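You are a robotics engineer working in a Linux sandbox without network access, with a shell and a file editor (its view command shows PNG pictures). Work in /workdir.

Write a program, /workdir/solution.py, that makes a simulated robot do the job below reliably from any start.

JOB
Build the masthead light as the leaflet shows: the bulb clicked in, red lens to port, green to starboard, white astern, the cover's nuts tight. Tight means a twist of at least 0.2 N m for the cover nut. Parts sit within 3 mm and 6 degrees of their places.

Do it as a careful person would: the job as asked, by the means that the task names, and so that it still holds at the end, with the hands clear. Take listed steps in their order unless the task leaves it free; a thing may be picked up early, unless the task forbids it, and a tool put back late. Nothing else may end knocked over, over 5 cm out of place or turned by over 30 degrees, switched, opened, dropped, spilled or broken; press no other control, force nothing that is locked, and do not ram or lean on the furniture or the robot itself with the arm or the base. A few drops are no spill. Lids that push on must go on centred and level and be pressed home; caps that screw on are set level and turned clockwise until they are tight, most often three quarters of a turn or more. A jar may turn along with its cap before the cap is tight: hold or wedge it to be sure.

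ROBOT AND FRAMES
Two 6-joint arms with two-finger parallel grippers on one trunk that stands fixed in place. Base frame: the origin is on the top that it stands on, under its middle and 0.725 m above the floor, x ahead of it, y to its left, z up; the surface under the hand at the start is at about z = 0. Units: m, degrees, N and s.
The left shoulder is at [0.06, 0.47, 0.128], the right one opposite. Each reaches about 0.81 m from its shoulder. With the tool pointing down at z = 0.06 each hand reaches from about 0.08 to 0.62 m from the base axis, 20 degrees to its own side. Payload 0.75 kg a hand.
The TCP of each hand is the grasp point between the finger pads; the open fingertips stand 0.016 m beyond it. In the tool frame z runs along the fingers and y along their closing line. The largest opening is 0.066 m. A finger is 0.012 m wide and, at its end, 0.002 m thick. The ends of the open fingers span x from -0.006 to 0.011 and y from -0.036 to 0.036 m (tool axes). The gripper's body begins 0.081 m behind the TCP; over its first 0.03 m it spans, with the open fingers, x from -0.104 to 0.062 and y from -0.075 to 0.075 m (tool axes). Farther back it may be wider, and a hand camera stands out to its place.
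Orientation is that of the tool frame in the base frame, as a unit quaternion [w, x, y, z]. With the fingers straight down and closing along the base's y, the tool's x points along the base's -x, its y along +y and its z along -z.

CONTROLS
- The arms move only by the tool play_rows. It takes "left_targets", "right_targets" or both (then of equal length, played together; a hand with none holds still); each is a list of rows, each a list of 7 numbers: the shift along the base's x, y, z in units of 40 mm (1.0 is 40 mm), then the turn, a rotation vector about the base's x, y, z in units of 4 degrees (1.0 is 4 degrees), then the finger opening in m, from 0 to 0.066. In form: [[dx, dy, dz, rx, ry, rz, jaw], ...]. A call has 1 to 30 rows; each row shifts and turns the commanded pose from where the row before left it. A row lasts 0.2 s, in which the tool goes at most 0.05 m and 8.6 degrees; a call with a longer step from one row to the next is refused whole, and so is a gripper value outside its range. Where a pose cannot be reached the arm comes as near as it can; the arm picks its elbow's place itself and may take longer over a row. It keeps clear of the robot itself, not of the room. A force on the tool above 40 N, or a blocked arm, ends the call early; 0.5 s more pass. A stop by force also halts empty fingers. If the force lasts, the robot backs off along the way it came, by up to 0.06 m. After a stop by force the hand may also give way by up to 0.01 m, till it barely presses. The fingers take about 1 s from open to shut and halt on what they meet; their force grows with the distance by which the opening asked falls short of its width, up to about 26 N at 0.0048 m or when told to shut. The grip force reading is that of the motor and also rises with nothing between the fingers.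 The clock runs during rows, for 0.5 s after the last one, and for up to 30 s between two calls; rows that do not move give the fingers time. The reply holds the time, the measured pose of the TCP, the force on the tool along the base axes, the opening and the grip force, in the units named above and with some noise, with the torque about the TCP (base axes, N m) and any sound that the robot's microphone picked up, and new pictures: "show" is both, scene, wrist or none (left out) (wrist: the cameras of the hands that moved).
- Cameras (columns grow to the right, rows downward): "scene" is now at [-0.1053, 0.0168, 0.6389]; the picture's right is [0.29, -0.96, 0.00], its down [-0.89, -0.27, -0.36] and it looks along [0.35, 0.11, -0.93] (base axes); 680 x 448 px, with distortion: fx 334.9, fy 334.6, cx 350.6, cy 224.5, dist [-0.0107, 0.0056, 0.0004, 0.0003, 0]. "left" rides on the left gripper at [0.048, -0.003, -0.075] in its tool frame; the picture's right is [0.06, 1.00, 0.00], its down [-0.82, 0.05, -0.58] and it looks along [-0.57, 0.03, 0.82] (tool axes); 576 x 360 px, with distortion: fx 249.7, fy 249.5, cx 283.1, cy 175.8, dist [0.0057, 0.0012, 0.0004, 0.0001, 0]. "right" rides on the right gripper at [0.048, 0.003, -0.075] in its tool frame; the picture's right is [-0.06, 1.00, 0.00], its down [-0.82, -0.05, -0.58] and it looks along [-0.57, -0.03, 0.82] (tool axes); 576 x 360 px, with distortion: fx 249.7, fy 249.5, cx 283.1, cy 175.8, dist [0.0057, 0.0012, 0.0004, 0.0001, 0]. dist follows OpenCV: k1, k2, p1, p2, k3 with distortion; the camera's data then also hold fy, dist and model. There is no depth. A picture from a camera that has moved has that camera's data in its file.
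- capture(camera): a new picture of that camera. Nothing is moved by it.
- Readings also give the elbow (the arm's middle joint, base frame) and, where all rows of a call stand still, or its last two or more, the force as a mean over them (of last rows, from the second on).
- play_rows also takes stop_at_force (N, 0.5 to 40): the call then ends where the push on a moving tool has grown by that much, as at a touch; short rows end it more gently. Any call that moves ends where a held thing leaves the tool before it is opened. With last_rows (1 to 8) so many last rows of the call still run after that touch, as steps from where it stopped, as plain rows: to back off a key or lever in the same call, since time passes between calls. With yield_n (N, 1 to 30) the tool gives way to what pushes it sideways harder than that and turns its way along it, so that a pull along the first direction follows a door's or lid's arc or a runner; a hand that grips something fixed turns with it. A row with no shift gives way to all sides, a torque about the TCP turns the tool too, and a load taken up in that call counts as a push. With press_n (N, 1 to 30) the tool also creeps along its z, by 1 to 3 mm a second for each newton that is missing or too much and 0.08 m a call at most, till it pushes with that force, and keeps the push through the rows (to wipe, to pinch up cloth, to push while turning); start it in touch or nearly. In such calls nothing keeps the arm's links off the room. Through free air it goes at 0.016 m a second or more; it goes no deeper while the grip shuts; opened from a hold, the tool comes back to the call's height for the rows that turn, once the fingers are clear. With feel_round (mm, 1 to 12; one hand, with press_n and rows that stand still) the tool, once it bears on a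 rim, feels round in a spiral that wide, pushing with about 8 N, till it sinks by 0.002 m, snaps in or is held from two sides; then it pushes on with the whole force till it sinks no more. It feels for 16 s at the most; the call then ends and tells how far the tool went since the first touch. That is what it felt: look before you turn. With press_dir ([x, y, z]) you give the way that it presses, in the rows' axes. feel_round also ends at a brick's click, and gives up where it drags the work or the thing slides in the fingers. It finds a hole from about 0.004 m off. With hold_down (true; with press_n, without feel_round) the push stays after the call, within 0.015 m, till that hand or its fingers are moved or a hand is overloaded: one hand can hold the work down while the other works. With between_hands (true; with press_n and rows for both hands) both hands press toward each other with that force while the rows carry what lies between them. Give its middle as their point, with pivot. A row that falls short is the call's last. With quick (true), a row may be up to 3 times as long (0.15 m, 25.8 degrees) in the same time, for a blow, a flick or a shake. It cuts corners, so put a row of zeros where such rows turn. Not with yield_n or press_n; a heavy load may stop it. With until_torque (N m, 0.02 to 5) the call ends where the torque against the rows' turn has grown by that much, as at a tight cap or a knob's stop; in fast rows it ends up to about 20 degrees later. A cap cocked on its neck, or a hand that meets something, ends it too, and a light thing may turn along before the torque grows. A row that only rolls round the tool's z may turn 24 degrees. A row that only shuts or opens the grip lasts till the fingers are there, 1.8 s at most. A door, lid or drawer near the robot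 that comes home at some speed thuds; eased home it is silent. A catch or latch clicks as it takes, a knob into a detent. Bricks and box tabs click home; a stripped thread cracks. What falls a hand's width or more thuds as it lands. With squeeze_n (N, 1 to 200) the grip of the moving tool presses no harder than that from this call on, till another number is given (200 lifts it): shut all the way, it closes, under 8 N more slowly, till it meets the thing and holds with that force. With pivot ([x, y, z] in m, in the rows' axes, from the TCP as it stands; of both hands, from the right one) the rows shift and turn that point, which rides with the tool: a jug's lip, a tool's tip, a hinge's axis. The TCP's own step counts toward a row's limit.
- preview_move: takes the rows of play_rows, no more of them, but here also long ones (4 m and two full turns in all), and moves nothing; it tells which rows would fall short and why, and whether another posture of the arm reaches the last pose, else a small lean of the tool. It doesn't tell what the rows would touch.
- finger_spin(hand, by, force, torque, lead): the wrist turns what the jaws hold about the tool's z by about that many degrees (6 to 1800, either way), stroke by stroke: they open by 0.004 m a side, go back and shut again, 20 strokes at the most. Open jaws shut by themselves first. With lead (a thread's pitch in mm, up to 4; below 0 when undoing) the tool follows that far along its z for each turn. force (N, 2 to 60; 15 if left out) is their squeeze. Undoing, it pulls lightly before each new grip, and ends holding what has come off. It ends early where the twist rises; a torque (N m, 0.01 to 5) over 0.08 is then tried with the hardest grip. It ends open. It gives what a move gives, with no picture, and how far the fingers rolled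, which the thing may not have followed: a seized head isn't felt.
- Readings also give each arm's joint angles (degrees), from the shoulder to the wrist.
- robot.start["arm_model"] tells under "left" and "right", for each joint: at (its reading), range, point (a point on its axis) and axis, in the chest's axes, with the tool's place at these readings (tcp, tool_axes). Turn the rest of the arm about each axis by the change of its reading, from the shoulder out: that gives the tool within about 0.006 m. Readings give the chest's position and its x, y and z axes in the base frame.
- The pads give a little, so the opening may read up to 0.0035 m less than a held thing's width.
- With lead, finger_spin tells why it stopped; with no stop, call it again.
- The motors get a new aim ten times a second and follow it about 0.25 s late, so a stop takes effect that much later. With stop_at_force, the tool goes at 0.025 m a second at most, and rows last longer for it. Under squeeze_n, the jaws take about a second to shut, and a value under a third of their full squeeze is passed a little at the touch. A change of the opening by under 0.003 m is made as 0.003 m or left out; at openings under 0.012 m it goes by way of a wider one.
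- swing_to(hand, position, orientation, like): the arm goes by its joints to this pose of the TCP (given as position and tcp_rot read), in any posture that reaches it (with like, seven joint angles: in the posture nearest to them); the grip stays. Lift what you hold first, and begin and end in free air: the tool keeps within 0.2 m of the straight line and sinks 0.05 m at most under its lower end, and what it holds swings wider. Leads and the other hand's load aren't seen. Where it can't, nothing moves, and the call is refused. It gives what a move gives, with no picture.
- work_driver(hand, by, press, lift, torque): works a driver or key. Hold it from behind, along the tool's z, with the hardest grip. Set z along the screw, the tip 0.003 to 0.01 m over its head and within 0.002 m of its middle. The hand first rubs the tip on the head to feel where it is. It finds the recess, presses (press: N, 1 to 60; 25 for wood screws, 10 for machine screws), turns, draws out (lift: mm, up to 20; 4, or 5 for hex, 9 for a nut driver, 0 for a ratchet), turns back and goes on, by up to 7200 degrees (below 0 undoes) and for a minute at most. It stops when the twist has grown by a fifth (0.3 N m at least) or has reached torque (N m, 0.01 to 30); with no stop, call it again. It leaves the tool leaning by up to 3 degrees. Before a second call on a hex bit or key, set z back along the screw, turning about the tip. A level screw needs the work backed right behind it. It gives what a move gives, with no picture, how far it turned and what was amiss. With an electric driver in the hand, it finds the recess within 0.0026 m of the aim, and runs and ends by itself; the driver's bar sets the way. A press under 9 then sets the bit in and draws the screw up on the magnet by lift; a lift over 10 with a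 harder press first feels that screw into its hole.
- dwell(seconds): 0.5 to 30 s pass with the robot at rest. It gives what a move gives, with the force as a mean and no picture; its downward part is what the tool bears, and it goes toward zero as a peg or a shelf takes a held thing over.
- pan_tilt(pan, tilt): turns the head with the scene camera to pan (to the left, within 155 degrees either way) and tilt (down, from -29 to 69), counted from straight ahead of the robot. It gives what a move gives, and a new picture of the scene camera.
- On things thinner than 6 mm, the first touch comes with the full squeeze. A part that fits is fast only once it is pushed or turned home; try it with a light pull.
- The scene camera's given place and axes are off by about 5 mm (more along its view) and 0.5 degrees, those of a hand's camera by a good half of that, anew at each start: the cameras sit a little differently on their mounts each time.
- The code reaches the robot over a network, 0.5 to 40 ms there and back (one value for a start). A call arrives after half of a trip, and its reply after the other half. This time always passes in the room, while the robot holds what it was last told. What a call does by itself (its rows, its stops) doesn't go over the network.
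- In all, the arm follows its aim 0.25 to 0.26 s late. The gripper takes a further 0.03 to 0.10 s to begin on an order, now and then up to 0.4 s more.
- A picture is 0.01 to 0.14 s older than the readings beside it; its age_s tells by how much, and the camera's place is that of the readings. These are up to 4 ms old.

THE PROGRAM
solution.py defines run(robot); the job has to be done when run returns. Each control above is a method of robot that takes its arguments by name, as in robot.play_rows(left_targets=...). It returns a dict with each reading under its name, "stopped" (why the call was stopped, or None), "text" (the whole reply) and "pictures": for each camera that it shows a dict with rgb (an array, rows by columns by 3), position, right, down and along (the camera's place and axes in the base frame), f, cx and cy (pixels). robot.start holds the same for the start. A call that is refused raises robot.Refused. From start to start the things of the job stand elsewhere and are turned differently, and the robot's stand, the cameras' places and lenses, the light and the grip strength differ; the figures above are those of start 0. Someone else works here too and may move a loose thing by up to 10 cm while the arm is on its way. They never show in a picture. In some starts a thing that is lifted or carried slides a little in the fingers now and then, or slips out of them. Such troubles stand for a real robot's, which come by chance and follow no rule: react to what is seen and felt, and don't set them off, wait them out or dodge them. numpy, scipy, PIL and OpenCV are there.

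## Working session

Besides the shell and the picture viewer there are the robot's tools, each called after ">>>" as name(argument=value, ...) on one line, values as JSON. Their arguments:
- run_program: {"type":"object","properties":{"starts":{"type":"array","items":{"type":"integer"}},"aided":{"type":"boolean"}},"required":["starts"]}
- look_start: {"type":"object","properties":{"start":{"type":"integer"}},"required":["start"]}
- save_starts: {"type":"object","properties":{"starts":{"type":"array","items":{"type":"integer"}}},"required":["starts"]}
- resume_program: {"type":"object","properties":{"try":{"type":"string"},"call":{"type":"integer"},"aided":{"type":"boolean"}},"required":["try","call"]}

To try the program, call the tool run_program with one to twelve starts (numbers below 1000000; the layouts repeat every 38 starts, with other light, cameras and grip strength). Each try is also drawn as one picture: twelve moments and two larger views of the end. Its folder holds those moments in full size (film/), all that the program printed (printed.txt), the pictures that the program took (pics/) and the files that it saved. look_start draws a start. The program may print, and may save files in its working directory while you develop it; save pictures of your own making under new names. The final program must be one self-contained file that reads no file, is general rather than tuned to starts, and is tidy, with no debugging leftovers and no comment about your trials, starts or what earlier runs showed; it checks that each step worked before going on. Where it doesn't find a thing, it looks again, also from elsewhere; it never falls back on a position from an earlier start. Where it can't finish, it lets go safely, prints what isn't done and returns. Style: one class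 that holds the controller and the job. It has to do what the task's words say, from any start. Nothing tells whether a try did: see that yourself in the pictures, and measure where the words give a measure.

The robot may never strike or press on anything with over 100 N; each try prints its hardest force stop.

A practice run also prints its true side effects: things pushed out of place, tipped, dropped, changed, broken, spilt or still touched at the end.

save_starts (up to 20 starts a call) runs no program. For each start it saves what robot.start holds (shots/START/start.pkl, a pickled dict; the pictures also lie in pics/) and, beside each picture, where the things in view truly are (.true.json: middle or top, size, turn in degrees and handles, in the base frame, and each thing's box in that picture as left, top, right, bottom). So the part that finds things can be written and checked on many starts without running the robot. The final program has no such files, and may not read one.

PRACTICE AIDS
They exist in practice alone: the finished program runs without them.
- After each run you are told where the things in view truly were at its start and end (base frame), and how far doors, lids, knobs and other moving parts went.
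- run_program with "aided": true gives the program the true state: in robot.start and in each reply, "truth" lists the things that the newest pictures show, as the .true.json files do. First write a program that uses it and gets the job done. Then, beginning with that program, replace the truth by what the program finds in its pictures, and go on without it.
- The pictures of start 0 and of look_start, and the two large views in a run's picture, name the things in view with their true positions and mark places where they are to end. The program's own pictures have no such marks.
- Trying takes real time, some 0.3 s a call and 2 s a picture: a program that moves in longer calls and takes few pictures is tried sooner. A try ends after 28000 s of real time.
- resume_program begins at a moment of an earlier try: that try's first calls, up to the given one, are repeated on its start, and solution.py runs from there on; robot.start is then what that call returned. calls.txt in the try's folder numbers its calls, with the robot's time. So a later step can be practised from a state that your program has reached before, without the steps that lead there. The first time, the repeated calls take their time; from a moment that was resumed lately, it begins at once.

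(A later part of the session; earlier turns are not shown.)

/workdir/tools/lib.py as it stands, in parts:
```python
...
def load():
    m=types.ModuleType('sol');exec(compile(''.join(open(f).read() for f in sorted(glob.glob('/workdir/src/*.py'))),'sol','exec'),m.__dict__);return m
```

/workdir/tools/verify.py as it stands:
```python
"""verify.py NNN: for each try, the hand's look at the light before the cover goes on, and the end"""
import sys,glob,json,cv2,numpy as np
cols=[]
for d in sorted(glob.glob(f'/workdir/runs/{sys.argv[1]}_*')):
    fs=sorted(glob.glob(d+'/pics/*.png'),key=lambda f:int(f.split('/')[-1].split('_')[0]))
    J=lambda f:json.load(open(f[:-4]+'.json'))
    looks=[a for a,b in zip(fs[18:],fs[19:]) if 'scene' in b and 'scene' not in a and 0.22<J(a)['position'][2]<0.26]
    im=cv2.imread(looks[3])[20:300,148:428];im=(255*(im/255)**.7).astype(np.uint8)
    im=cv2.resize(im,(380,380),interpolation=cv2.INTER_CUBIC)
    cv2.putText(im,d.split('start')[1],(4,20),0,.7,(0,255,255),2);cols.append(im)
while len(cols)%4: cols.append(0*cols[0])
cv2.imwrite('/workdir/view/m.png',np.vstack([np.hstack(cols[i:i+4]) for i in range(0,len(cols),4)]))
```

>>> run_program(starts=[193,194,195,196,197,198,199,200])

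```text
start 193: the program ran to its end; ended at 1368 s after 977 calls; force stops 0; side effects: none; picture: runs/052_start193/film.png
truly, at the start (base frame, m): red lens middle [0.171, 0.119, 0.025], turned -97.0 degrees; green lens middle [0.293, 0.245, 0.025], turned 141.0 degrees; white lens middle [0.441, 0.241, 0.025], turned -30.0 degrees; light cover middle [0.445, -0.156, 0.01], turned -26.0 degrees; led bulb middle [0.25, 0.176, 0.022], turned 25.0 degrees; cover nut middle [0.258, 0.118, 0.012], turned 86.0 degrees; cover nut middle [0.331, -0.193, 0.012], turned -2.0 degrees; cover nut middle [0.318, -0.046, 0.012], turned 56.0 degrees; bulb block middle [0.428, 0.42, 0.007], turned -90.0 degrees; leaflet middle [0.644, 0.114, 0.133], turned -92.0 degrees; liner cup middle [0.298, -0.42, 0.033], turned -90.0 degrees
truly, at the end (base frame, m): white lens middle [0.346, 0.1, 0.075], turned 180.0 degrees; light cover middle [0.378, 0.1, 0.11], turned -90.0 degrees; cover nut middle [0.42, 0.1, 0.118], turned 171.0 degrees; cover nut middle [0.362, 0.139, 0.118], turned 148.0 degrees; cover nut middle [0.362, 0.061, 0.118], turned 151.0 degrees; liner cup middle [0.298, -0.42, 0.033], turned -90.0 degrees; catch pot middle [0.378, -0.58, 0.043], turned -90.0 degrees; bulb block middle [0.428, 0.42, 0.007], turned -90.0 degrees; rim seal middle [0.298, -0.78, 0.007], turned -90.0 degrees; leaflet middle [0.645, -0.62, 0.133], turned -90.0 degrees; pot lid middle [0.463, -0.78, 0.017], turned -90.0 degrees
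The masthead light is built.

start 194: the program ran to its end; ended at 1522 s after 1058 calls; force stops 0; side effects: none; picture: runs/052_start194/film.png
truly, at the start (base frame, m): red lens middle [0.232, 0.237, 0.025], turned -75.0 degrees; green lens middle [0.329, 0.234, 0.025], turned 56.0 degrees; white lens middle [0.202, 0.104, 0.025], turned -81.0 degrees; light cover middle [0.158, -0.127, 0.01], turned 92.0 degrees; led bulb middle [0.404, 0.194, 0.022], turned -88.0 degrees; cover nut middle [0.197, 0.184, 0.012], turned 68.0 degrees; cover nut middle [0.191, 0.009, 0.012], turned 37.0 degrees; cover nut middle [0.307, -0.154, 0.012], turned 123.0 degrees; bulb block middle [0.378, 0.37, 0.007], turned -90.0 degrees; liner cup middle [0.248, -0.47, 0.033], turned -90.0 degrees; catch pot middle [0.328, -0.63, 0.043], turned -90.0 degrees; leaflet middle [0.577, 0.076, 0.133], turned -86.0 degrees; leaflet middle [0.595, -0.67, 0.133], turned -90.0 degrees
truly, at the end (base frame, m): white lens middle [0.296, 0.05, 0.075], turned -179.0 degrees; light cover middle [0.327, 0.051, 0.11], turned -90.0 degrees; cover nut middle [0.312, 0.011, 0.118], turned 1.0 degrees; cover nut middle [0.37, 0.05, 0.118], turned 2.0 degrees; cover nut middle [0.312, 0.089, 0.118], turned 71.0 degrees; liner cup middle [0.248, -0.47, 0.033], turned -90.0 degrees; bulb block middle [0.378, 0.37, 0.007], turned -90.0 degrees; catch pot middle [0.328, -0.63, 0.043], turned -90.0 degrees; leaflet middle [0.595, -0.67, 0.133], turned -90.0 degrees; rim seal middle [0.248, -0.83, 0.007], turned -90.0 degrees
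Trying to fit the nut: stopped in row 4 (left hand): the held thing left the tool; the commanded pose is now the measured one.
The masthead light is built.

start 195: the program ran to its end; ended at 1536 s after 1071 calls; force stops 0; side effects: none; picture: runs/052_start195/film.png
truly, at the start (base frame, m): red lens middle [0.268, 0.363, 0.025], turned 96.0 degrees; green lens middle [0.382, 0.21, 0.025], turned -115.0 degrees; white lens middle [0.373, 0.294, 0.025], turned 129.0 degrees; light cover middle [0.184, 0.127, 0.01], turned 20.0 degrees; led bulb middle [0.217, 0.245, 0.022], turned -109.0 degrees; cover nut middle [0.488, -0.121, 0.012], turned 147.0 degrees; cover nut middle [0.3, -0.122, 0.012], turned 124.0 degrees; cover nut middle [0.232, -0.059, 0.012], turned -79.0 degrees; liner cup middle [0.298, -0.42, 0.033], turned -90.0 degrees; catch pot middle [0.378, -0.58, 0.043], turned -90.0 degrees; bulb block middle [0.428, 0.42, 0.007], turned -90.0 degrees; leaflet middle [0.645, -0.62, 0.133], turned -90.0 degrees; rim seal middle [0.298, -0.78, 0.007], turned -90.0 degrees
truly, at the end (base frame, m): white lens middle [0.346, 0.098, 0.075], turned -180.0 degrees; light cover middle [0.378, 0.099, 0.11], turned -90.0 degrees; cover nut middle [0.362, 0.061, 0.118], turned 99.0 degrees; cover nut middle [0.421, 0.1, 0.118], turned 85.0 degrees; cover nut middle [0.362, 0.139, 0.118], turned 126.0 degrees; liner cup middle [0.298, -0.42, 0.033], turned -90.0 degrees; catch pot middle [0.378, -0.58, 0.043], turned -90.0 degrees; bulb block middle [0.428, 0.42, 0.007], turned -90.0 degrees; rim seal middle [0.298, -0.78, 0.007], turned -90.0 degrees; leaflet middle [0.645, -0.62, 0.133], turned -90.0 degrees; pot lid middle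 [0.463, -0.78, 0.017], turned -90.0 degrees
Trying to fit the nut: the nut is not where it was seen.
The masthead light is built.

start 196: the program ran to its end; ended at 1812 s after 1144 calls; force stops 0; side effects: none; picture: runs/052_start196/film.png
truly, at the start (base frame, m): red lens middle [0.133, 0.084, 0.025], turned -174.0 degrees; green lens middle [0.165, 0.268, 0.025], turned -134.0 degrees; white lens middle [0.264, 0.209, 0.025], turned 46.0 degrees; light cover middle [0.395, -0.229, 0.01], turned -139.0 degrees; led bulb middle [0.271, 0.369, 0.022], turned -177.0 degrees; cover nut middle [0.372, -0.09, 0.012], turned 100.0 degrees; cover nut middle [0.278, -0.115, 0.012], turned 46.0 degrees; cover nut middle [0.255, -0.338, 0.012], turned 177.0 degrees; bulb block middle [0.295, 0.396, 0.007], turned -53.0 degrees; liner cup middle [0.248, -0.47, 0.033], turned -90.0 degrees; catch pot middle [0.328, -0.63, 0.043], turned -90.0 degrees; leaflet middle [0.58, 0.115, 0.133], turned -91.0 degrees; leaflet middle [0.595, -0.67, 0.133], turned -90.0 degrees
truly, at the end (base frame, m): white lens middle [0.296, 0.049, 0.075], turned 180.0 degrees; light cover middle [0.328, 0.05, 0.11], turned -90.0 degrees; cover nut middle [0.312, 0.089, 0.118], turned 34.0 degrees; cover nut middle [0.312, 0.011, 0.118], turned -1.0 degrees; cover nut middle [0.371, 0.05, 0.118], turned 0.0 degrees; liner cup middle [0.248, -0.47, 0.033], turned -90.0 degrees; bulb block middle [0.295, 0.396, 0.007], turned -53.0 degrees; catch pot middle [0.328, -0.63, 0.043], turned -90.0 degrees; leaflet middle [0.595, -0.67, 0.133], turned -90.0 degrees
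Trying to fit the bulb: the bulb is not where it was seen.
The masthead light is built.

start 197: the program ran to its end; ended at 1375 s after 1002 calls; force stops 0; side effects: none; picture: runs/052_start197/film.png
truly, at the start (base frame, m): red lens middle [0.204, 0.512, 0.025], turned -22.0 degrees; green lens middle [0.348, 0.296, 0.025], turned 152.0 degrees; white lens middle [0.203, 0.084, 0.025], turned -162.0 degrees; light cover middle [0.291, -0.074, 0.01], turned 3.0 degrees; led bulb middle [0.165, 0.305, 0.022], turned 118.0 degrees; cover nut middle [0.351, 0.194, 0.012], turned -176.0 degrees; cover nut middle [0.518, -0.139, 0.012], turned -16.0 degrees; cover nut middle [0.193, 0.01, 0.012], turned 85.0 degrees; bulb block middle [0.378, 0.42, 0.007], turned -90.0 degrees; liner cup middle [0.248, -0.42, 0.033], turned -90.0 degrees; catch pot middle [0.328, -0.58, 0.043], turned -90.0 degrees; leaflet middle [0.595, -0.62, 0.133], turned -90.0 degrees; leaflet middle [0.589, 0.142, 0.133], turned -89.0 degrees; rim seal middle [0.248, -0.78, 0.007], turned -90.0 degrees
truly, at the end (base frame, m): white lens middle [0.296, 0.098, 0.075], turned -179.0 degrees; light cover middle [0.329, 0.099, 0.11], turned -90.0 degrees; cover nut middle [0.312, 0.139, 0.118], turned 101.0 degrees; cover nut middle [0.312, 0.061, 0.118], turned 167.0 degrees; cover nut middle [0.371, 0.1, 0.118], turned 10.0 degrees; liner cup middle [0.248, -0.42, 0.033], turned -90.0 degrees; catch pot middle [0.328, -0.58, 0.043], turned -90.0 degrees; bulb block middle [0.378, 0.42, 0.007], turned -90.0 degrees; leaflet middle [0.595, -0.62, 0.133], turned -90.0 degrees; rim seal middle [0.248, -0.78, 0.007], turned -90.0 degrees; pot lid middle [0.413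, -0.78, 0.017], turned -90.0 degrees
Trying to fit the nut: stopped in row 4 (left hand): the held thing left the tool; the commanded pose is now the measured one.
The masthead light is built.

start 198: the program ran to its end; ended at 1661 s after 1123 calls; force stops 0; side effects: none; picture: runs/052_start198/film.png
truly, at the start (base frame, m): red lens middle [0.097, 0.112, 0.025], turned -52.0 degrees; green lens middle [0.09, 0.225, 0.025], turned 6.0 degrees; white lens middle [0.287, 0.314, 0.025], turned 43.0 degrees; light cover middle [0.378, -0.064, 0.01], turned 38.0 degrees; led bulb middle [0.454, 0.336, 0.022], turned -127.0 degrees; cover nut middle [0.335, -0.22, 0.012], turned 57.0 degrees; cover nut middle [0.205, 0.007, 0.012], turned 10.0 degrees; cover nut middle [0.266, 0.175, 0.012], turned -68.0 degrees; bulb block middle [0.428, 0.42, 0.007], turned -90.0 degrees; liner cup middle [0.298, -0.42, 0.033], turned -90.0 degrees; catch pot middle [0.378, -0.58, 0.043], turned -90.0 degrees; leaflet middle [0.645, -0.62, 0.133], turned -90.0 degrees; rim seal middle [0.298, -0.78, 0.007], turned -90.0 degrees
truly, at the end (base frame, m): white lens middle [0.347, 0.1, 0.075], turned 180.0 degrees; light cover middle [0.379, 0.1, 0.11], turned -90.0 degrees; cover nut middle [0.362, 0.139, 0.118], turned 39.0 degrees; cover nut middle [0.421, 0.1, 0.118], turned -64.0 degrees; cover nut middle [0.362, 0.061, 0.118], turned -51.0 degrees; liner cup middle [0.298, -0.42, 0.033], turned -90.0 degrees; catch pot middle [0.378, -0.58, 0.043], turned -90.0 degrees; bulb block middle [0.428, 0.42, 0.007], turned -90.0 degrees; rim seal middle [0.298, -0.78, 0.007], turned -90.0 degrees; leaflet middle [0.645, -0.62, 0.133], turned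 -90.0 degrees; pot lid middle [0.463, -0.78, 0.017], turned -90.0 degrees
The masthead light is built.

start 199: the program ran to its end; ended at 1315 s after 906 calls; force stops 0; side effects: none; picture: runs/052_start199/film.png
truly, at the start (base frame, m): red lens middle [0.257, 0.214, 0.025], turned -19.0 degrees; green lens middle [0.364, 0.429, 0.025], turned -177.0 degrees; white lens middle [0.138, 0.199, 0.025], turned 174.0 degrees; light cover middle [0.397, -0.107, 0.01], turned 1.0 degrees; led bulb middle [0.353, 0.231, 0.01], turned 14.0 degrees; cover nut middle [0.207, 0.178, 0.012], turned 2.0 degrees; cover nut middle [0.185, 0.083, 0.012], turned 23.0 degrees; cover nut middle [0.182, 0.016, 0.012], turned 143.0 degrees; bulb block middle [0.428, 0.42, 0.007], turned -90.0 degrees; liner cup middle [0.298, -0.42, 0.033], turned -90.0 degrees; catch pot middle [0.378, -0.58, 0.043], turned -90.0 degrees; leaflet middle [0.645, -0.62, 0.133], turned -90.0 degrees; rim seal middle [0.298, -0.78, 0.007], turned -90.0 degrees
truly, at the end (base frame, m): white lens middle [0.346, 0.098, 0.075], turned -180.0 degrees; light cover middle [0.377, 0.1, 0.11], turned -90.0 degrees; cover nut middle [0.362, 0.139, 0.118], turned -89.0 degrees; cover nut middle [0.362, 0.061, 0.118], turned -54.0 degrees; cover nut middle [0.42, 0.1, 0.118], turned 73.0 degrees; liner cup middle [0.298, -0.42, 0.033], turned -90.0 degrees; catch pot middle [0.378, -0.58, 0.043], turned -90.0 degrees; bulb block middle [0.428, 0.42, 0.007], turned -90.0 degrees; rim seal middle [0.298, -0.78, 0.007], turned -90.0 degrees; leaflet middle [0.645, -0.62, 0.133], turned -90.0 degrees; pot lid middle [0.463, -0.78, 0.017], turned -90.0 degrees
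The masthead light is built.

start 200: the program ran to its end; ended at 1485 s after 1055 calls; force stops 0; side effects: none; picture: runs/052_start200/film.png
truly, at the start (base frame, m): red lens middle [0.146, 0.04, 0.025], turned -172.0 degrees; green lens middle [0.284, 0.352, 0.025], turned -115.0 degrees; white lens middle [0.311, 0.229, 0.025], turned -110.0 degrees; light cover middle [0.129, -0.169, 0.01], turned 4.0 degrees; led bulb middle [0.411, 0.187, 0.022], turned -154.0 degrees; cover nut middle [0.332, -0.145, 0.012], turned -105.0 degrees; cover nut middle [0.357, -0.082, 0.012], turned 99.0 degrees; cover nut middle [0.416, -0.218, 0.012], turned -137.0 degrees; bulb block middle [0.378, 0.37, 0.007], turned -90.0 degrees; leaflet middle [0.573, 0.126, 0.133], turned -90.0 degrees
truly, at the end (base frame, m): white lens middle [0.296, 0.049, 0.075], turned 180.0 degrees; light cover middle [0.328, 0.049, 0.11], turned -90.0 degrees; cover nut middle [0.37, 0.05, 0.118], turned -150.0 degrees; cover nut middle [0.312, 0.011, 0.118], turned 44.0 degrees; cover nut middle [0.312, 0.089, 0.118], turned -153.0 degrees; liner cup middle [0.248, -0.47, 0.033], turned -90.0 degrees; bulb block middle [0.378, 0.37, 0.007], turned -90.0 degrees; catch pot middle [0.328, -0.63, 0.043], turned -90.0 degrees; leaflet middle [0.595, -0.67, 0.133], turned -90.0 degrees
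The masthead light is built.
```

```bash
cd /workdir; python tools/verify.py 052; for s in 196 198; do echo $s; cat runs/052_start$s/calls.txt | awk '{ if ($2-p>15) printf "[%d %ds +%d %s] ", $1,$2,$2-p,$4; p=$2}'; echo; ls runs/052_start$s/pics/*.png | wc -l; grep -c preview runs/052_start$s/calls.txt; done
```

```text
196
[49 78s +19 play_rows] 
145
20
198
[49 79s +21 play_rows] 
106
14
```

View /workdir/view/m.png

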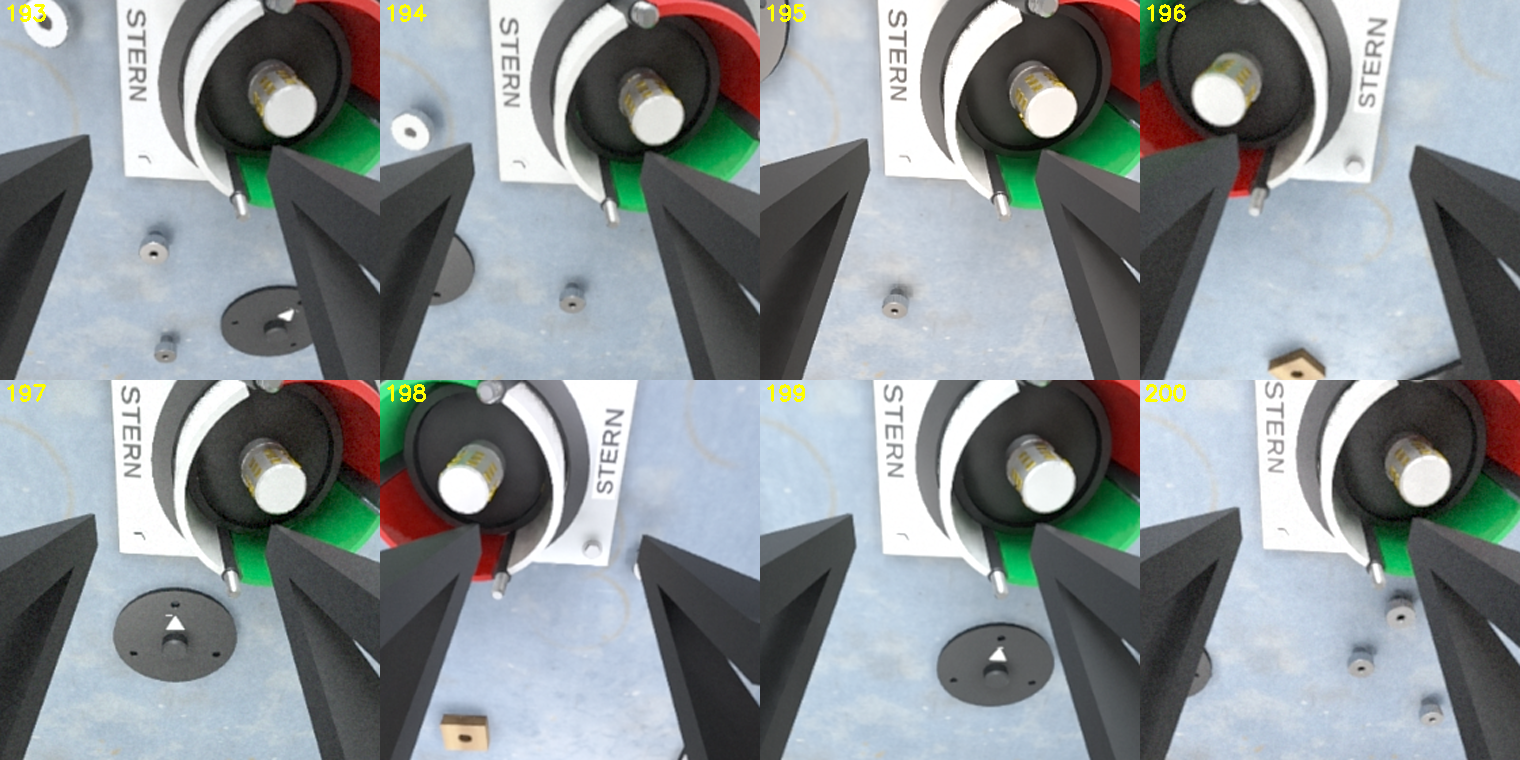

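>>> run_program(starts=[201,202,203,204,205,206,207,208])

```text
start 201: the program ran to its end; ended at 1435 s after 1027 calls; force stops 0; side effects: none; picture: runs/053_start201/film.png
truly, at the start (base frame, m): red lens middle [0.185, 0.261, 0.025], turned 170.0 degrees; green lens middle [0.516, 0.329, 0.025], turned -80.0 degrees; white lens middle [0.206, 0.377, 0.025], turned -145.0 degrees; light cover middle [0.322, -0.224, 0.01], turned -35.0 degrees; led bulb middle [0.187, 0.133, 0.022], turned -117.0 degrees; cover nut middle [0.137, -0.012, 0.012], turned 0.0 degrees; cover nut middle [0.411, -0.08, 0.012], turned 100.0 degrees; cover nut middle [0.225, -0.011, 0.012], turned 149.0 degrees; liner cup middle [0.248, -0.47, 0.033], turned -90.0 degrees; bulb block middle [0.378, 0.37, 0.007], turned -90.0 degrees; catch pot middle [0.328, -0.63, 0.043], turned -90.0 degrees; leaflet middle [0.595, -0.67, 0.133], turned -90.0 degrees
truly, at the end (base frame, m): white lens middle [0.297, 0.05, 0.075], turned -180.0 degrees; light cover middle [0.328, 0.051, 0.11], turned -90.0 degrees; cover nut middle [0.37, 0.05, 0.118], turned -157.0 degrees; cover nut middle [0.312, 0.089, 0.118], turned 0.0 degrees; cover nut middle [0.312, 0.011, 0.118], turned 155.0 degrees; liner cup middle [0.248, -0.47, 0.033], turned -90.0 degrees; bulb block middle [0.378, 0.37, 0.007], turned -90.0 degrees; catch pot middle [0.328, -0.63, 0.043], turned -90.0 degrees; leaflet middle [0.595, -0.67, 0.133], turned -90.0 degrees
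Trying to fit the nut: the nut is not where it was seen.
The masthead light is built.

start 202: the program ran to its end; ended at 1495 s after 1063 calls; force stops 0; side effects: none; picture: runs/053_start202/film.png
truly, at the start (base frame, m): red lens middle [0.202, 0.263, 0.025], turned -178.0 degrees; green lens middle [0.074, 0.188, 0.025], turned 68.0 degrees; white lens middle [0.156, 0.359, 0.025], turned -49.0 degrees; light cover middle [0.326, -0.122, 0.01], turned -125.0 degrees; led bulb middle [0.34, 0.227, 0.022], turned 64.0 degrees; cover nut middle [0.194, -0.084, 0.012], turned 55.0 degrees; cover nut middle [0.01, -0.108, 0.012], turned -46.0 degrees; cover nut middle [0.163, -0.161, 0.012], turned -171.0 degrees; liner cup middle [0.198, -0.42, 0.033], turned -90.0 degrees; catch pot middle [0.278, -0.58, 0.043], turned -90.0 degrees; leaflet middle [0.545, -0.62, 0.133], turned -90.0 degrees; bulb block middle [0.328, 0.42, 0.007], turned -90.0 degrees; pot lid middle [0.363, -0.78, 0.017], turned -90.0 degrees
truly, at the end (base frame, m): white lens middle [0.245, 0.099, 0.075], turned 180.0 degrees; light cover middle [0.277, 0.099, 0.11], turned -90.0 degrees; cover nut middle [0.32, 0.1, 0.118], turned -26.0 degrees; cover nut middle [0.262, 0.061, 0.118], turned 24.0 degrees; cover nut middle [0.262, 0.139, 0.118], turned 82.0 degrees; liner cup middle [0.198, -0.42, 0.033], turned -90.0 degrees; bulb block middle [0.328, 0.42, 0.007], turned -90.0 degrees; catch pot middle [0.278, -0.58, 0.043], turned -90.0 degrees; leaflet middle [0.545, -0.62, 0.133], turned -90.0 degrees; pot lid middle [0.363, -0.78, 0.017], turned -90.0 degrees; rim seal middle [0.198, -0.78, 0.007], turned -90.0 degrees
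The masthead light is built.

start 203: the program ran to its end; ended at 1305 s after 952 calls; force stops 0; side effects: none; picture: runs/053_start203/film.png
truly, at the start (base frame, m): red lens middle [0.402, 0.243, 0.025], turned 128.0 degrees; green lens middle [0.322, 0.527, 0.025], turned -119.0 degrees; white lens middle [0.199, 0.148, 0.025], turned 68.0 degrees; light cover middle [0.345, -0.179, 0.01], turned 138.0 degrees; led bulb middle [0.18, 0.283, 0.022], turned -46.0 degrees; cover nut middle [0.366, -0.029, 0.012], turned -171.0 degrees; cover nut middle [0.283, -0.065, 0.012], turned 27.0 degrees; cover nut middle [0.23, -0.16, 0.012], turned -92.0 degrees; bulb block middle [0.378, 0.42, 0.007], turned -90.0 degrees; liner cup middle [0.248, -0.42, 0.033], turned -90.0 degrees; catch pot middle [0.328, -0.58, 0.043], turned -90.0 degrees; leaflet middle [0.592, 0.149, 0.133], turned -89.0 degrees; leaflet middle [0.595, -0.62, 0.133], turned -90.0 degrees; rim seal middle [0.248, -0.78, 0.007], turned -90.0 degrees
truly, at the end (base frame, m): white lens middle [0.296, 0.099, 0.075], turned -180.0 degrees; light cover middle [0.328, 0.099, 0.11], turned -89.0 degrees; cover nut middle [0.312, 0.061, 0.118], turned 95.0 degrees; cover nut middle [0.371, 0.1, 0.118], turned 147.0 degrees; cover nut middle [0.312, 0.139, 0.118], turned -157.0 degrees; liner cup middle [0.248, -0.42, 0.033], turned -90.0 degrees; catch pot middle [0.328, -0.58, 0.043], turned -90.0 degrees; bulb block middle [0.378, 0.42, 0.007], turned -90.0 degrees; leaflet middle [0.595, -0.62, 0.133], turned -90.0 degrees; rim seal middle [0.248, -0.78, 0.007], turned -90.0 degrees; pot lid middle [0.413, -0.78, 0.017], turned -90.0 degrees
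The masthead light is built.

start 204: the program ran to its end; ended at 1495 s after 1092 calls; force stops 0; side effects: none; picture: runs/053_start204/film.png
truly, at the start (base frame, m): red lens middle [0.348, 0.161, 0.025], turned -110.0 degrees; green lens middle [0.31, 0.26, 0.025], turned 90.0 degrees; white lens middle [0.22, 0.265, 0.025], turned -39.0 degrees; light cover middle [0.405, -0.186, 0.01], turned 77.0 degrees; led bulb middle [0.356, 0.313, 0.022], turned -65.0 degrees; cover nut middle [0.137, -0.193, 0.012], turned 48.0 degrees; cover nut middle [0.28, -0.137, 0.012], turned 16.0 degrees; cover nut middle [0.244, -0.069, 0.012], turned 24.0 degrees; liner cup middle [0.248, -0.47, 0.033], turned -90.0 degrees; bulb block middle [0.378, 0.37, 0.007], turned -90.0 degrees; catch pot middle [0.328, -0.63, 0.043], turned -90.0 degrees; leaflet middle [0.588, 0.167, 0.133], turned -87.0 degrees; leaflet middle [0.595, -0.67, 0.133], turned -90.0 degrees
truly, at the end (base frame, m): white lens middle [0.296, 0.049, 0.075], turned -180.0 degrees; light cover middle [0.328, 0.05, 0.11], turned -90.0 degrees; cover nut middle [0.312, 0.011, 0.118], turned 160.0 degrees; cover nut middle [0.312, 0.089, 0.118], turned 164.0 degrees; cover nut middle [0.371, 0.05, 0.118], turned 155.0 degrees; liner cup middle [0.248, -0.47, 0.033], turned -90.0 degrees; bulb block middle [0.378, 0.37, 0.007], turned -90.0 degrees; catch pot middle [0.328, -0.63, 0.043], turned -90.0 degrees; leaflet middle [0.595, -0.67, 0.133], turned -90.0 degrees
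The masthead light is built.

start 205: the program ran to its end; ended at 1383 s after 1010 calls; force stops 0; side effects: none; picture: runs/053_start205/film.png
truly, at the start (base frame, m): red lens middle [0.224, 0.294, 0.025], turned -147.0 degrees; green lens middle [0.23, 0.408, 0.025], turned 141.0 degrees; white lens middle [0.469, 0.344, 0.025], turned 96.0 degrees; light cover middle [0.166, 0.027, 0.01], turned 125.0 degrees; led bulb middle [0.188, 0.188, 0.022], turned -116.0 degrees; cover nut middle [0.332, -0.124, 0.012], turned 20.0 degrees; cover nut middle [0.385, -0.09, 0.012], turned 24.0 degrees; cover nut middle [0.169, -0.136, 0.012], turned -45.0 degrees; liner cup middle [0.248, -0.47, 0.033], turned -90.0 degrees; bulb block middle [0.378, 0.37, 0.007], turned -90.0 degrees; catch pot middle [0.328, -0.63, 0.043], turned -90.0 degrees; leaflet middle [0.595, -0.67, 0.133], turned -90.0 degrees
truly, at the end (base frame, m): white lens middle [0.296, 0.049, 0.075], turned -180.0 degrees; light cover middle [0.327, 0.05, 0.11], turned -90.0 degrees; cover nut middle [0.312, 0.089, 0.118], turned -29.0 degrees; cover nut middle [0.37, 0.05, 0.118], turned -22.0 degrees; cover nut middle [0.312, 0.011, 0.118], turned -128.0 degrees; liner cup middle [0.248, -0.47, 0.033], turned -90.0 degrees; bulb block middle [0.378, 0.37, 0.007], turned -90.0 degrees; catch pot middle [0.328, -0.63, 0.043], turned -90.0 degrees; leaflet middle [0.595, -0.67, 0.133], turned -90.0 degrees
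Trying to fit the nut: the nut is not where it was seen.
The masthead light is built.

start 206: the program ran to its end; ended at 2852 s after 1452 calls; force stops 0; side effects: none; picture: runs/053_start206/film.png
truly, at the start (base frame, m): red lens middle [0.179, 0.03, 0.025], turned -179.0 degrees; green lens middle [0.349, 0.313, 0.025], turned -133.0 degrees; white lens middle [0.171, 0.158, 0.025], turned -72.0 degrees; light cover middle [0.364, -0.081, 0.01], turned -157.0 degrees; led bulb middle [0.267, 0.342, 0.022], turned -25.0 degrees; cover nut middle [0.129, -0.042, 0.012], turned 66.0 degrees; cover nut middle [0.201, -0.117, 0.012], turned -73.0 degrees; cover nut middle [0.407, -0.275, 0.012], turned 99.0 degrees; liner cup middle [0.248, -0.42, 0.033], turned -90.0 degrees; catch pot middle [0.328, -0.58, 0.043], turned -90.0 degrees; bulb block middle [0.378, 0.42, 0.007], turned -90.0 degrees; leaflet middle [0.595, -0.62, 0.133], turned -90.0 degrees; leaflet middle [0.565, 0.114, 0.133], turned -92.0 degrees; rim seal middle [0.248, -0.78, 0.007], turned -90.0 degrees
truly, at the end (base frame, m): white lens middle [0.297, 0.099, 0.075], turned -180.0 degrees; light cover middle [0.328, 0.1, 0.11], turned -90.0 degrees; cover nut middle [0.371, 0.1, 0.118], turned -95.0 degrees; cover nut middle [0.312, 0.061, 0.118], turned 10.0 degrees; cover nut middle [0.062, 0.033, 0.011], turned -162.0 degrees; liner cup middle [0.248, -0.42, 0.033], turned -90.0 degrees; catch pot middle [0.328, -0.58, 0.043], turned -90.0 degrees; bulb block middle [0.378, 0.42, 0.007], turned -90.0 degrees; leaflet middle [0.595, -0.62, 0.133], turned -90.0 degrees; rim seal middle [0.248, -0.78, 0.007], turned -90.0 degrees; pot lid middle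 [0.413, -0.78, 0.017], turned -90.0 degrees
Trying to fit the cover: the cover is not where it was seen.
Trying to fit the nut: stopped in row 5 (left hand): the held thing left the tool; the commanded pose is now the measured one.
Trying to fit the nut: stopped in row 5 (left hand): the held thing left the tool; the commanded pose is now the measured one.
Trying to fit the nut: the nut cannot be gripped where it is.
Trying to fit the nut: the nut is not where it was seen.
Trying to fit the nut: the nut cannot be gripped where it is.
Trying to fit the nut: the nut cannot be gripped where it is.
Trying to fit the nut: no nut is in sight.
Trying to fit the nut: the nut cannot be gripped where it is.
Trying to fit the nut: the nut cannot be gripped where it is.
Trying to fit the nut: the nut is not where it was seen.
Trying to fit the nut: the nut cannot be gripped where it is.
Stopped: could not fit the nut. Not done: fit the nut, tighten a nut, tighten a nut, tighten a nut, tighten a nut, tighten a nut, tighten a nut

start 207: the program ran to its end; ended at 1338 s after 971 calls; force stops 0; side effects: none; picture: runs/053_start207/film.png
truly, at the start (base frame, m): red lens middle [0.262, 0.285, 0.025], turned 165.0 degrees; green lens middle [0.466, 0.42, 0.025], turned -84.0 degrees; white lens middle [0.247, 0.168, 0.025], turned -120.0 degrees; light cover middle [0.329, -0.226, 0.01], turned -140.0 degrees; led bulb middle [0.189, -0.005, 0.022], turned 85.0 degrees; cover nut middle [0.429, 0.035, 0.012], turned 41.0 degrees; cover nut middle [0.231, -0.067, 0.012], turned 15.0 degrees; cover nut middle [0.362, -0.081, 0.012], turned 125.0 degrees; bulb block middle [0.378, 0.37, 0.007], turned -90.0 degrees; leaflet middle [0.569, 0.036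, 0.133], turned -92.0 degrees
truly, at the end (base frame, m): white lens middle [0.296, 0.049, 0.075], turned -180.0 degrees; light cover middle [0.328, 0.05, 0.11], turned -90.0 degrees; cover nut middle [0.312, 0.011, 0.118], turned -68.0 degrees; cover nut middle [0.37, 0.05, 0.118], turned -30.0 degrees; cover nut middle [0.312, 0.089, 0.118], turned 82.0 degrees; liner cup middle [0.248, -0.47, 0.033], turned -90.0 degrees; bulb block middle [0.378, 0.37, 0.007], turned -90.0 degrees; catch pot middle [0.328, -0.63, 0.043], turned -90.0 degrees; leaflet middle [0.595, -0.67, 0.133], turned -90.0 degrees
The masthead light is built.

start 208: the program ran to its end; ended at 1422 s after 1015 calls; force stops 0; side effects: none; picture: runs/053_start208/film.png
truly, at the start (base frame, m): red lens middle [0.15, 0.153, 0.025], turned -141.0 degrees; green lens middle [0.449, 0.307, 0.025], turned 3.0 degrees; white lens middle [0.059, 0.14, 0.025], turned 3.0 degrees; light cover middle [0.33, -0.197, 0.01], turned 82.0 degrees; led bulb middle [0.259, 0.211, 0.022], turned 48.0 degrees; cover nut middle [0.291, -0.309, 0.012], turned 25.0 degrees; cover nut middle [0.115, 0.087, 0.012], turned 97.0 degrees; cover nut middle [0.135, 0.033, 0.012], turned -66.0 degrees; liner cup middle [0.248, -0.47, 0.033], turned -90.0 degrees; bulb block middle [0.378, 0.37, 0.007], turned -90.0 degrees; catch pot middle [0.328, -0.63, 0.043], turned -90.0 degrees; leaflet middle [0.595, -0.67, 0.133], turned -90.0 degrees; leaflet middle [0.596, 0.105, 0.133], turned -91.0 degrees
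truly, at the end (base frame, m): white lens middle [0.296, 0.049, 0.075], turned -180.0 degrees; light cover middle [0.329, 0.049, 0.11], turned -90.0 degrees; cover nut middle [0.312, 0.089, 0.118], turned 10.0 degrees; cover nut middle [0.371, 0.05, 0.118], turned 20.0 degrees; cover nut middle [0.312, 0.011, 0.118], turned -102.0 degrees; liner cup middle [0.248, -0.47, 0.033], turned -90.0 degrees; bulb block middle [0.378, 0.37, 0.007], turned -90.0 degrees; catch pot middle [0.328, -0.63, 0.043], turned -90.0 degrees; leaflet middle [0.595, -0.67, 0.133], turned -90.0 degrees
Trying to fit the cover: stopped in row 4 (right hand): the held thing left the tool; the commanded pose is now the measured one.
Trying to fit the cover: stopped in row 4 (right hand): the held thing left the tool; the commanded pose is now the measured one.
Trying to fit the cover: stopped in row 1 (left hand): the held thing left the tool; the commanded pose is now the measured one.
Trying to fit the nut: the nut is not where it was seen.
The masthead light is built.
```

```bash
cd /workdir; python tools/verify.py 053; cp view/m.png view/v053.png; python - <<'E'
import glob,json,numpy as np,cv2
d='runs/053_start206/pics/'
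fs=sorted(glob.glob(d+'*.json'),key=lambda f:int(f.split('/')[-1].split('_')[0]))
fs=[f for f in fs if 'true' not in f]
calls=[l.split() for l in open('runs/053_start206/calls.txt')]
pc=[c for c in calls if c[-1] in('capture','pan_tilt')]
ims=[]
for f,c in list(zip(fs[::-1],pc[::-1]))[::-1]:
    j=json.load(open(f))
    p=np.array([0.062,0.033,0.01])-j['position']
    x,y,z=(p@j[k] for k in('right','down','along'))
    if int(c[0])>700 and z>0 and abs(x/z)<1 and abs(y/z)<.62 and ('scene' in f or z<0.26) and len(ims)<20:
        u,v=x/z*j['f']+j['cx'],y/z*j['f']+j['cy'];s=300/(0.22/z*j['f'])
        im=cv2.warpAffine(cv2.imread(f[:-5]+'.png'),np.array([[s,0,150-s*u],[0,s,150-s*v]]),(300,300),flags=cv2.INTER_CUBIC)
        cv2.putText(im,c[0]+' '+f.split('_')[-1][0],(4,18),0,.6,(0,255,255),2);ims.append(im)
while len(ims)%5: ims.append(0*ims[0])
cv2.imwrite('view/m.png',np.vstack([np.hstack(ims[i:i+5]) for i in range(0,len(ims),5)]))
E
```

```text
(no output)
```

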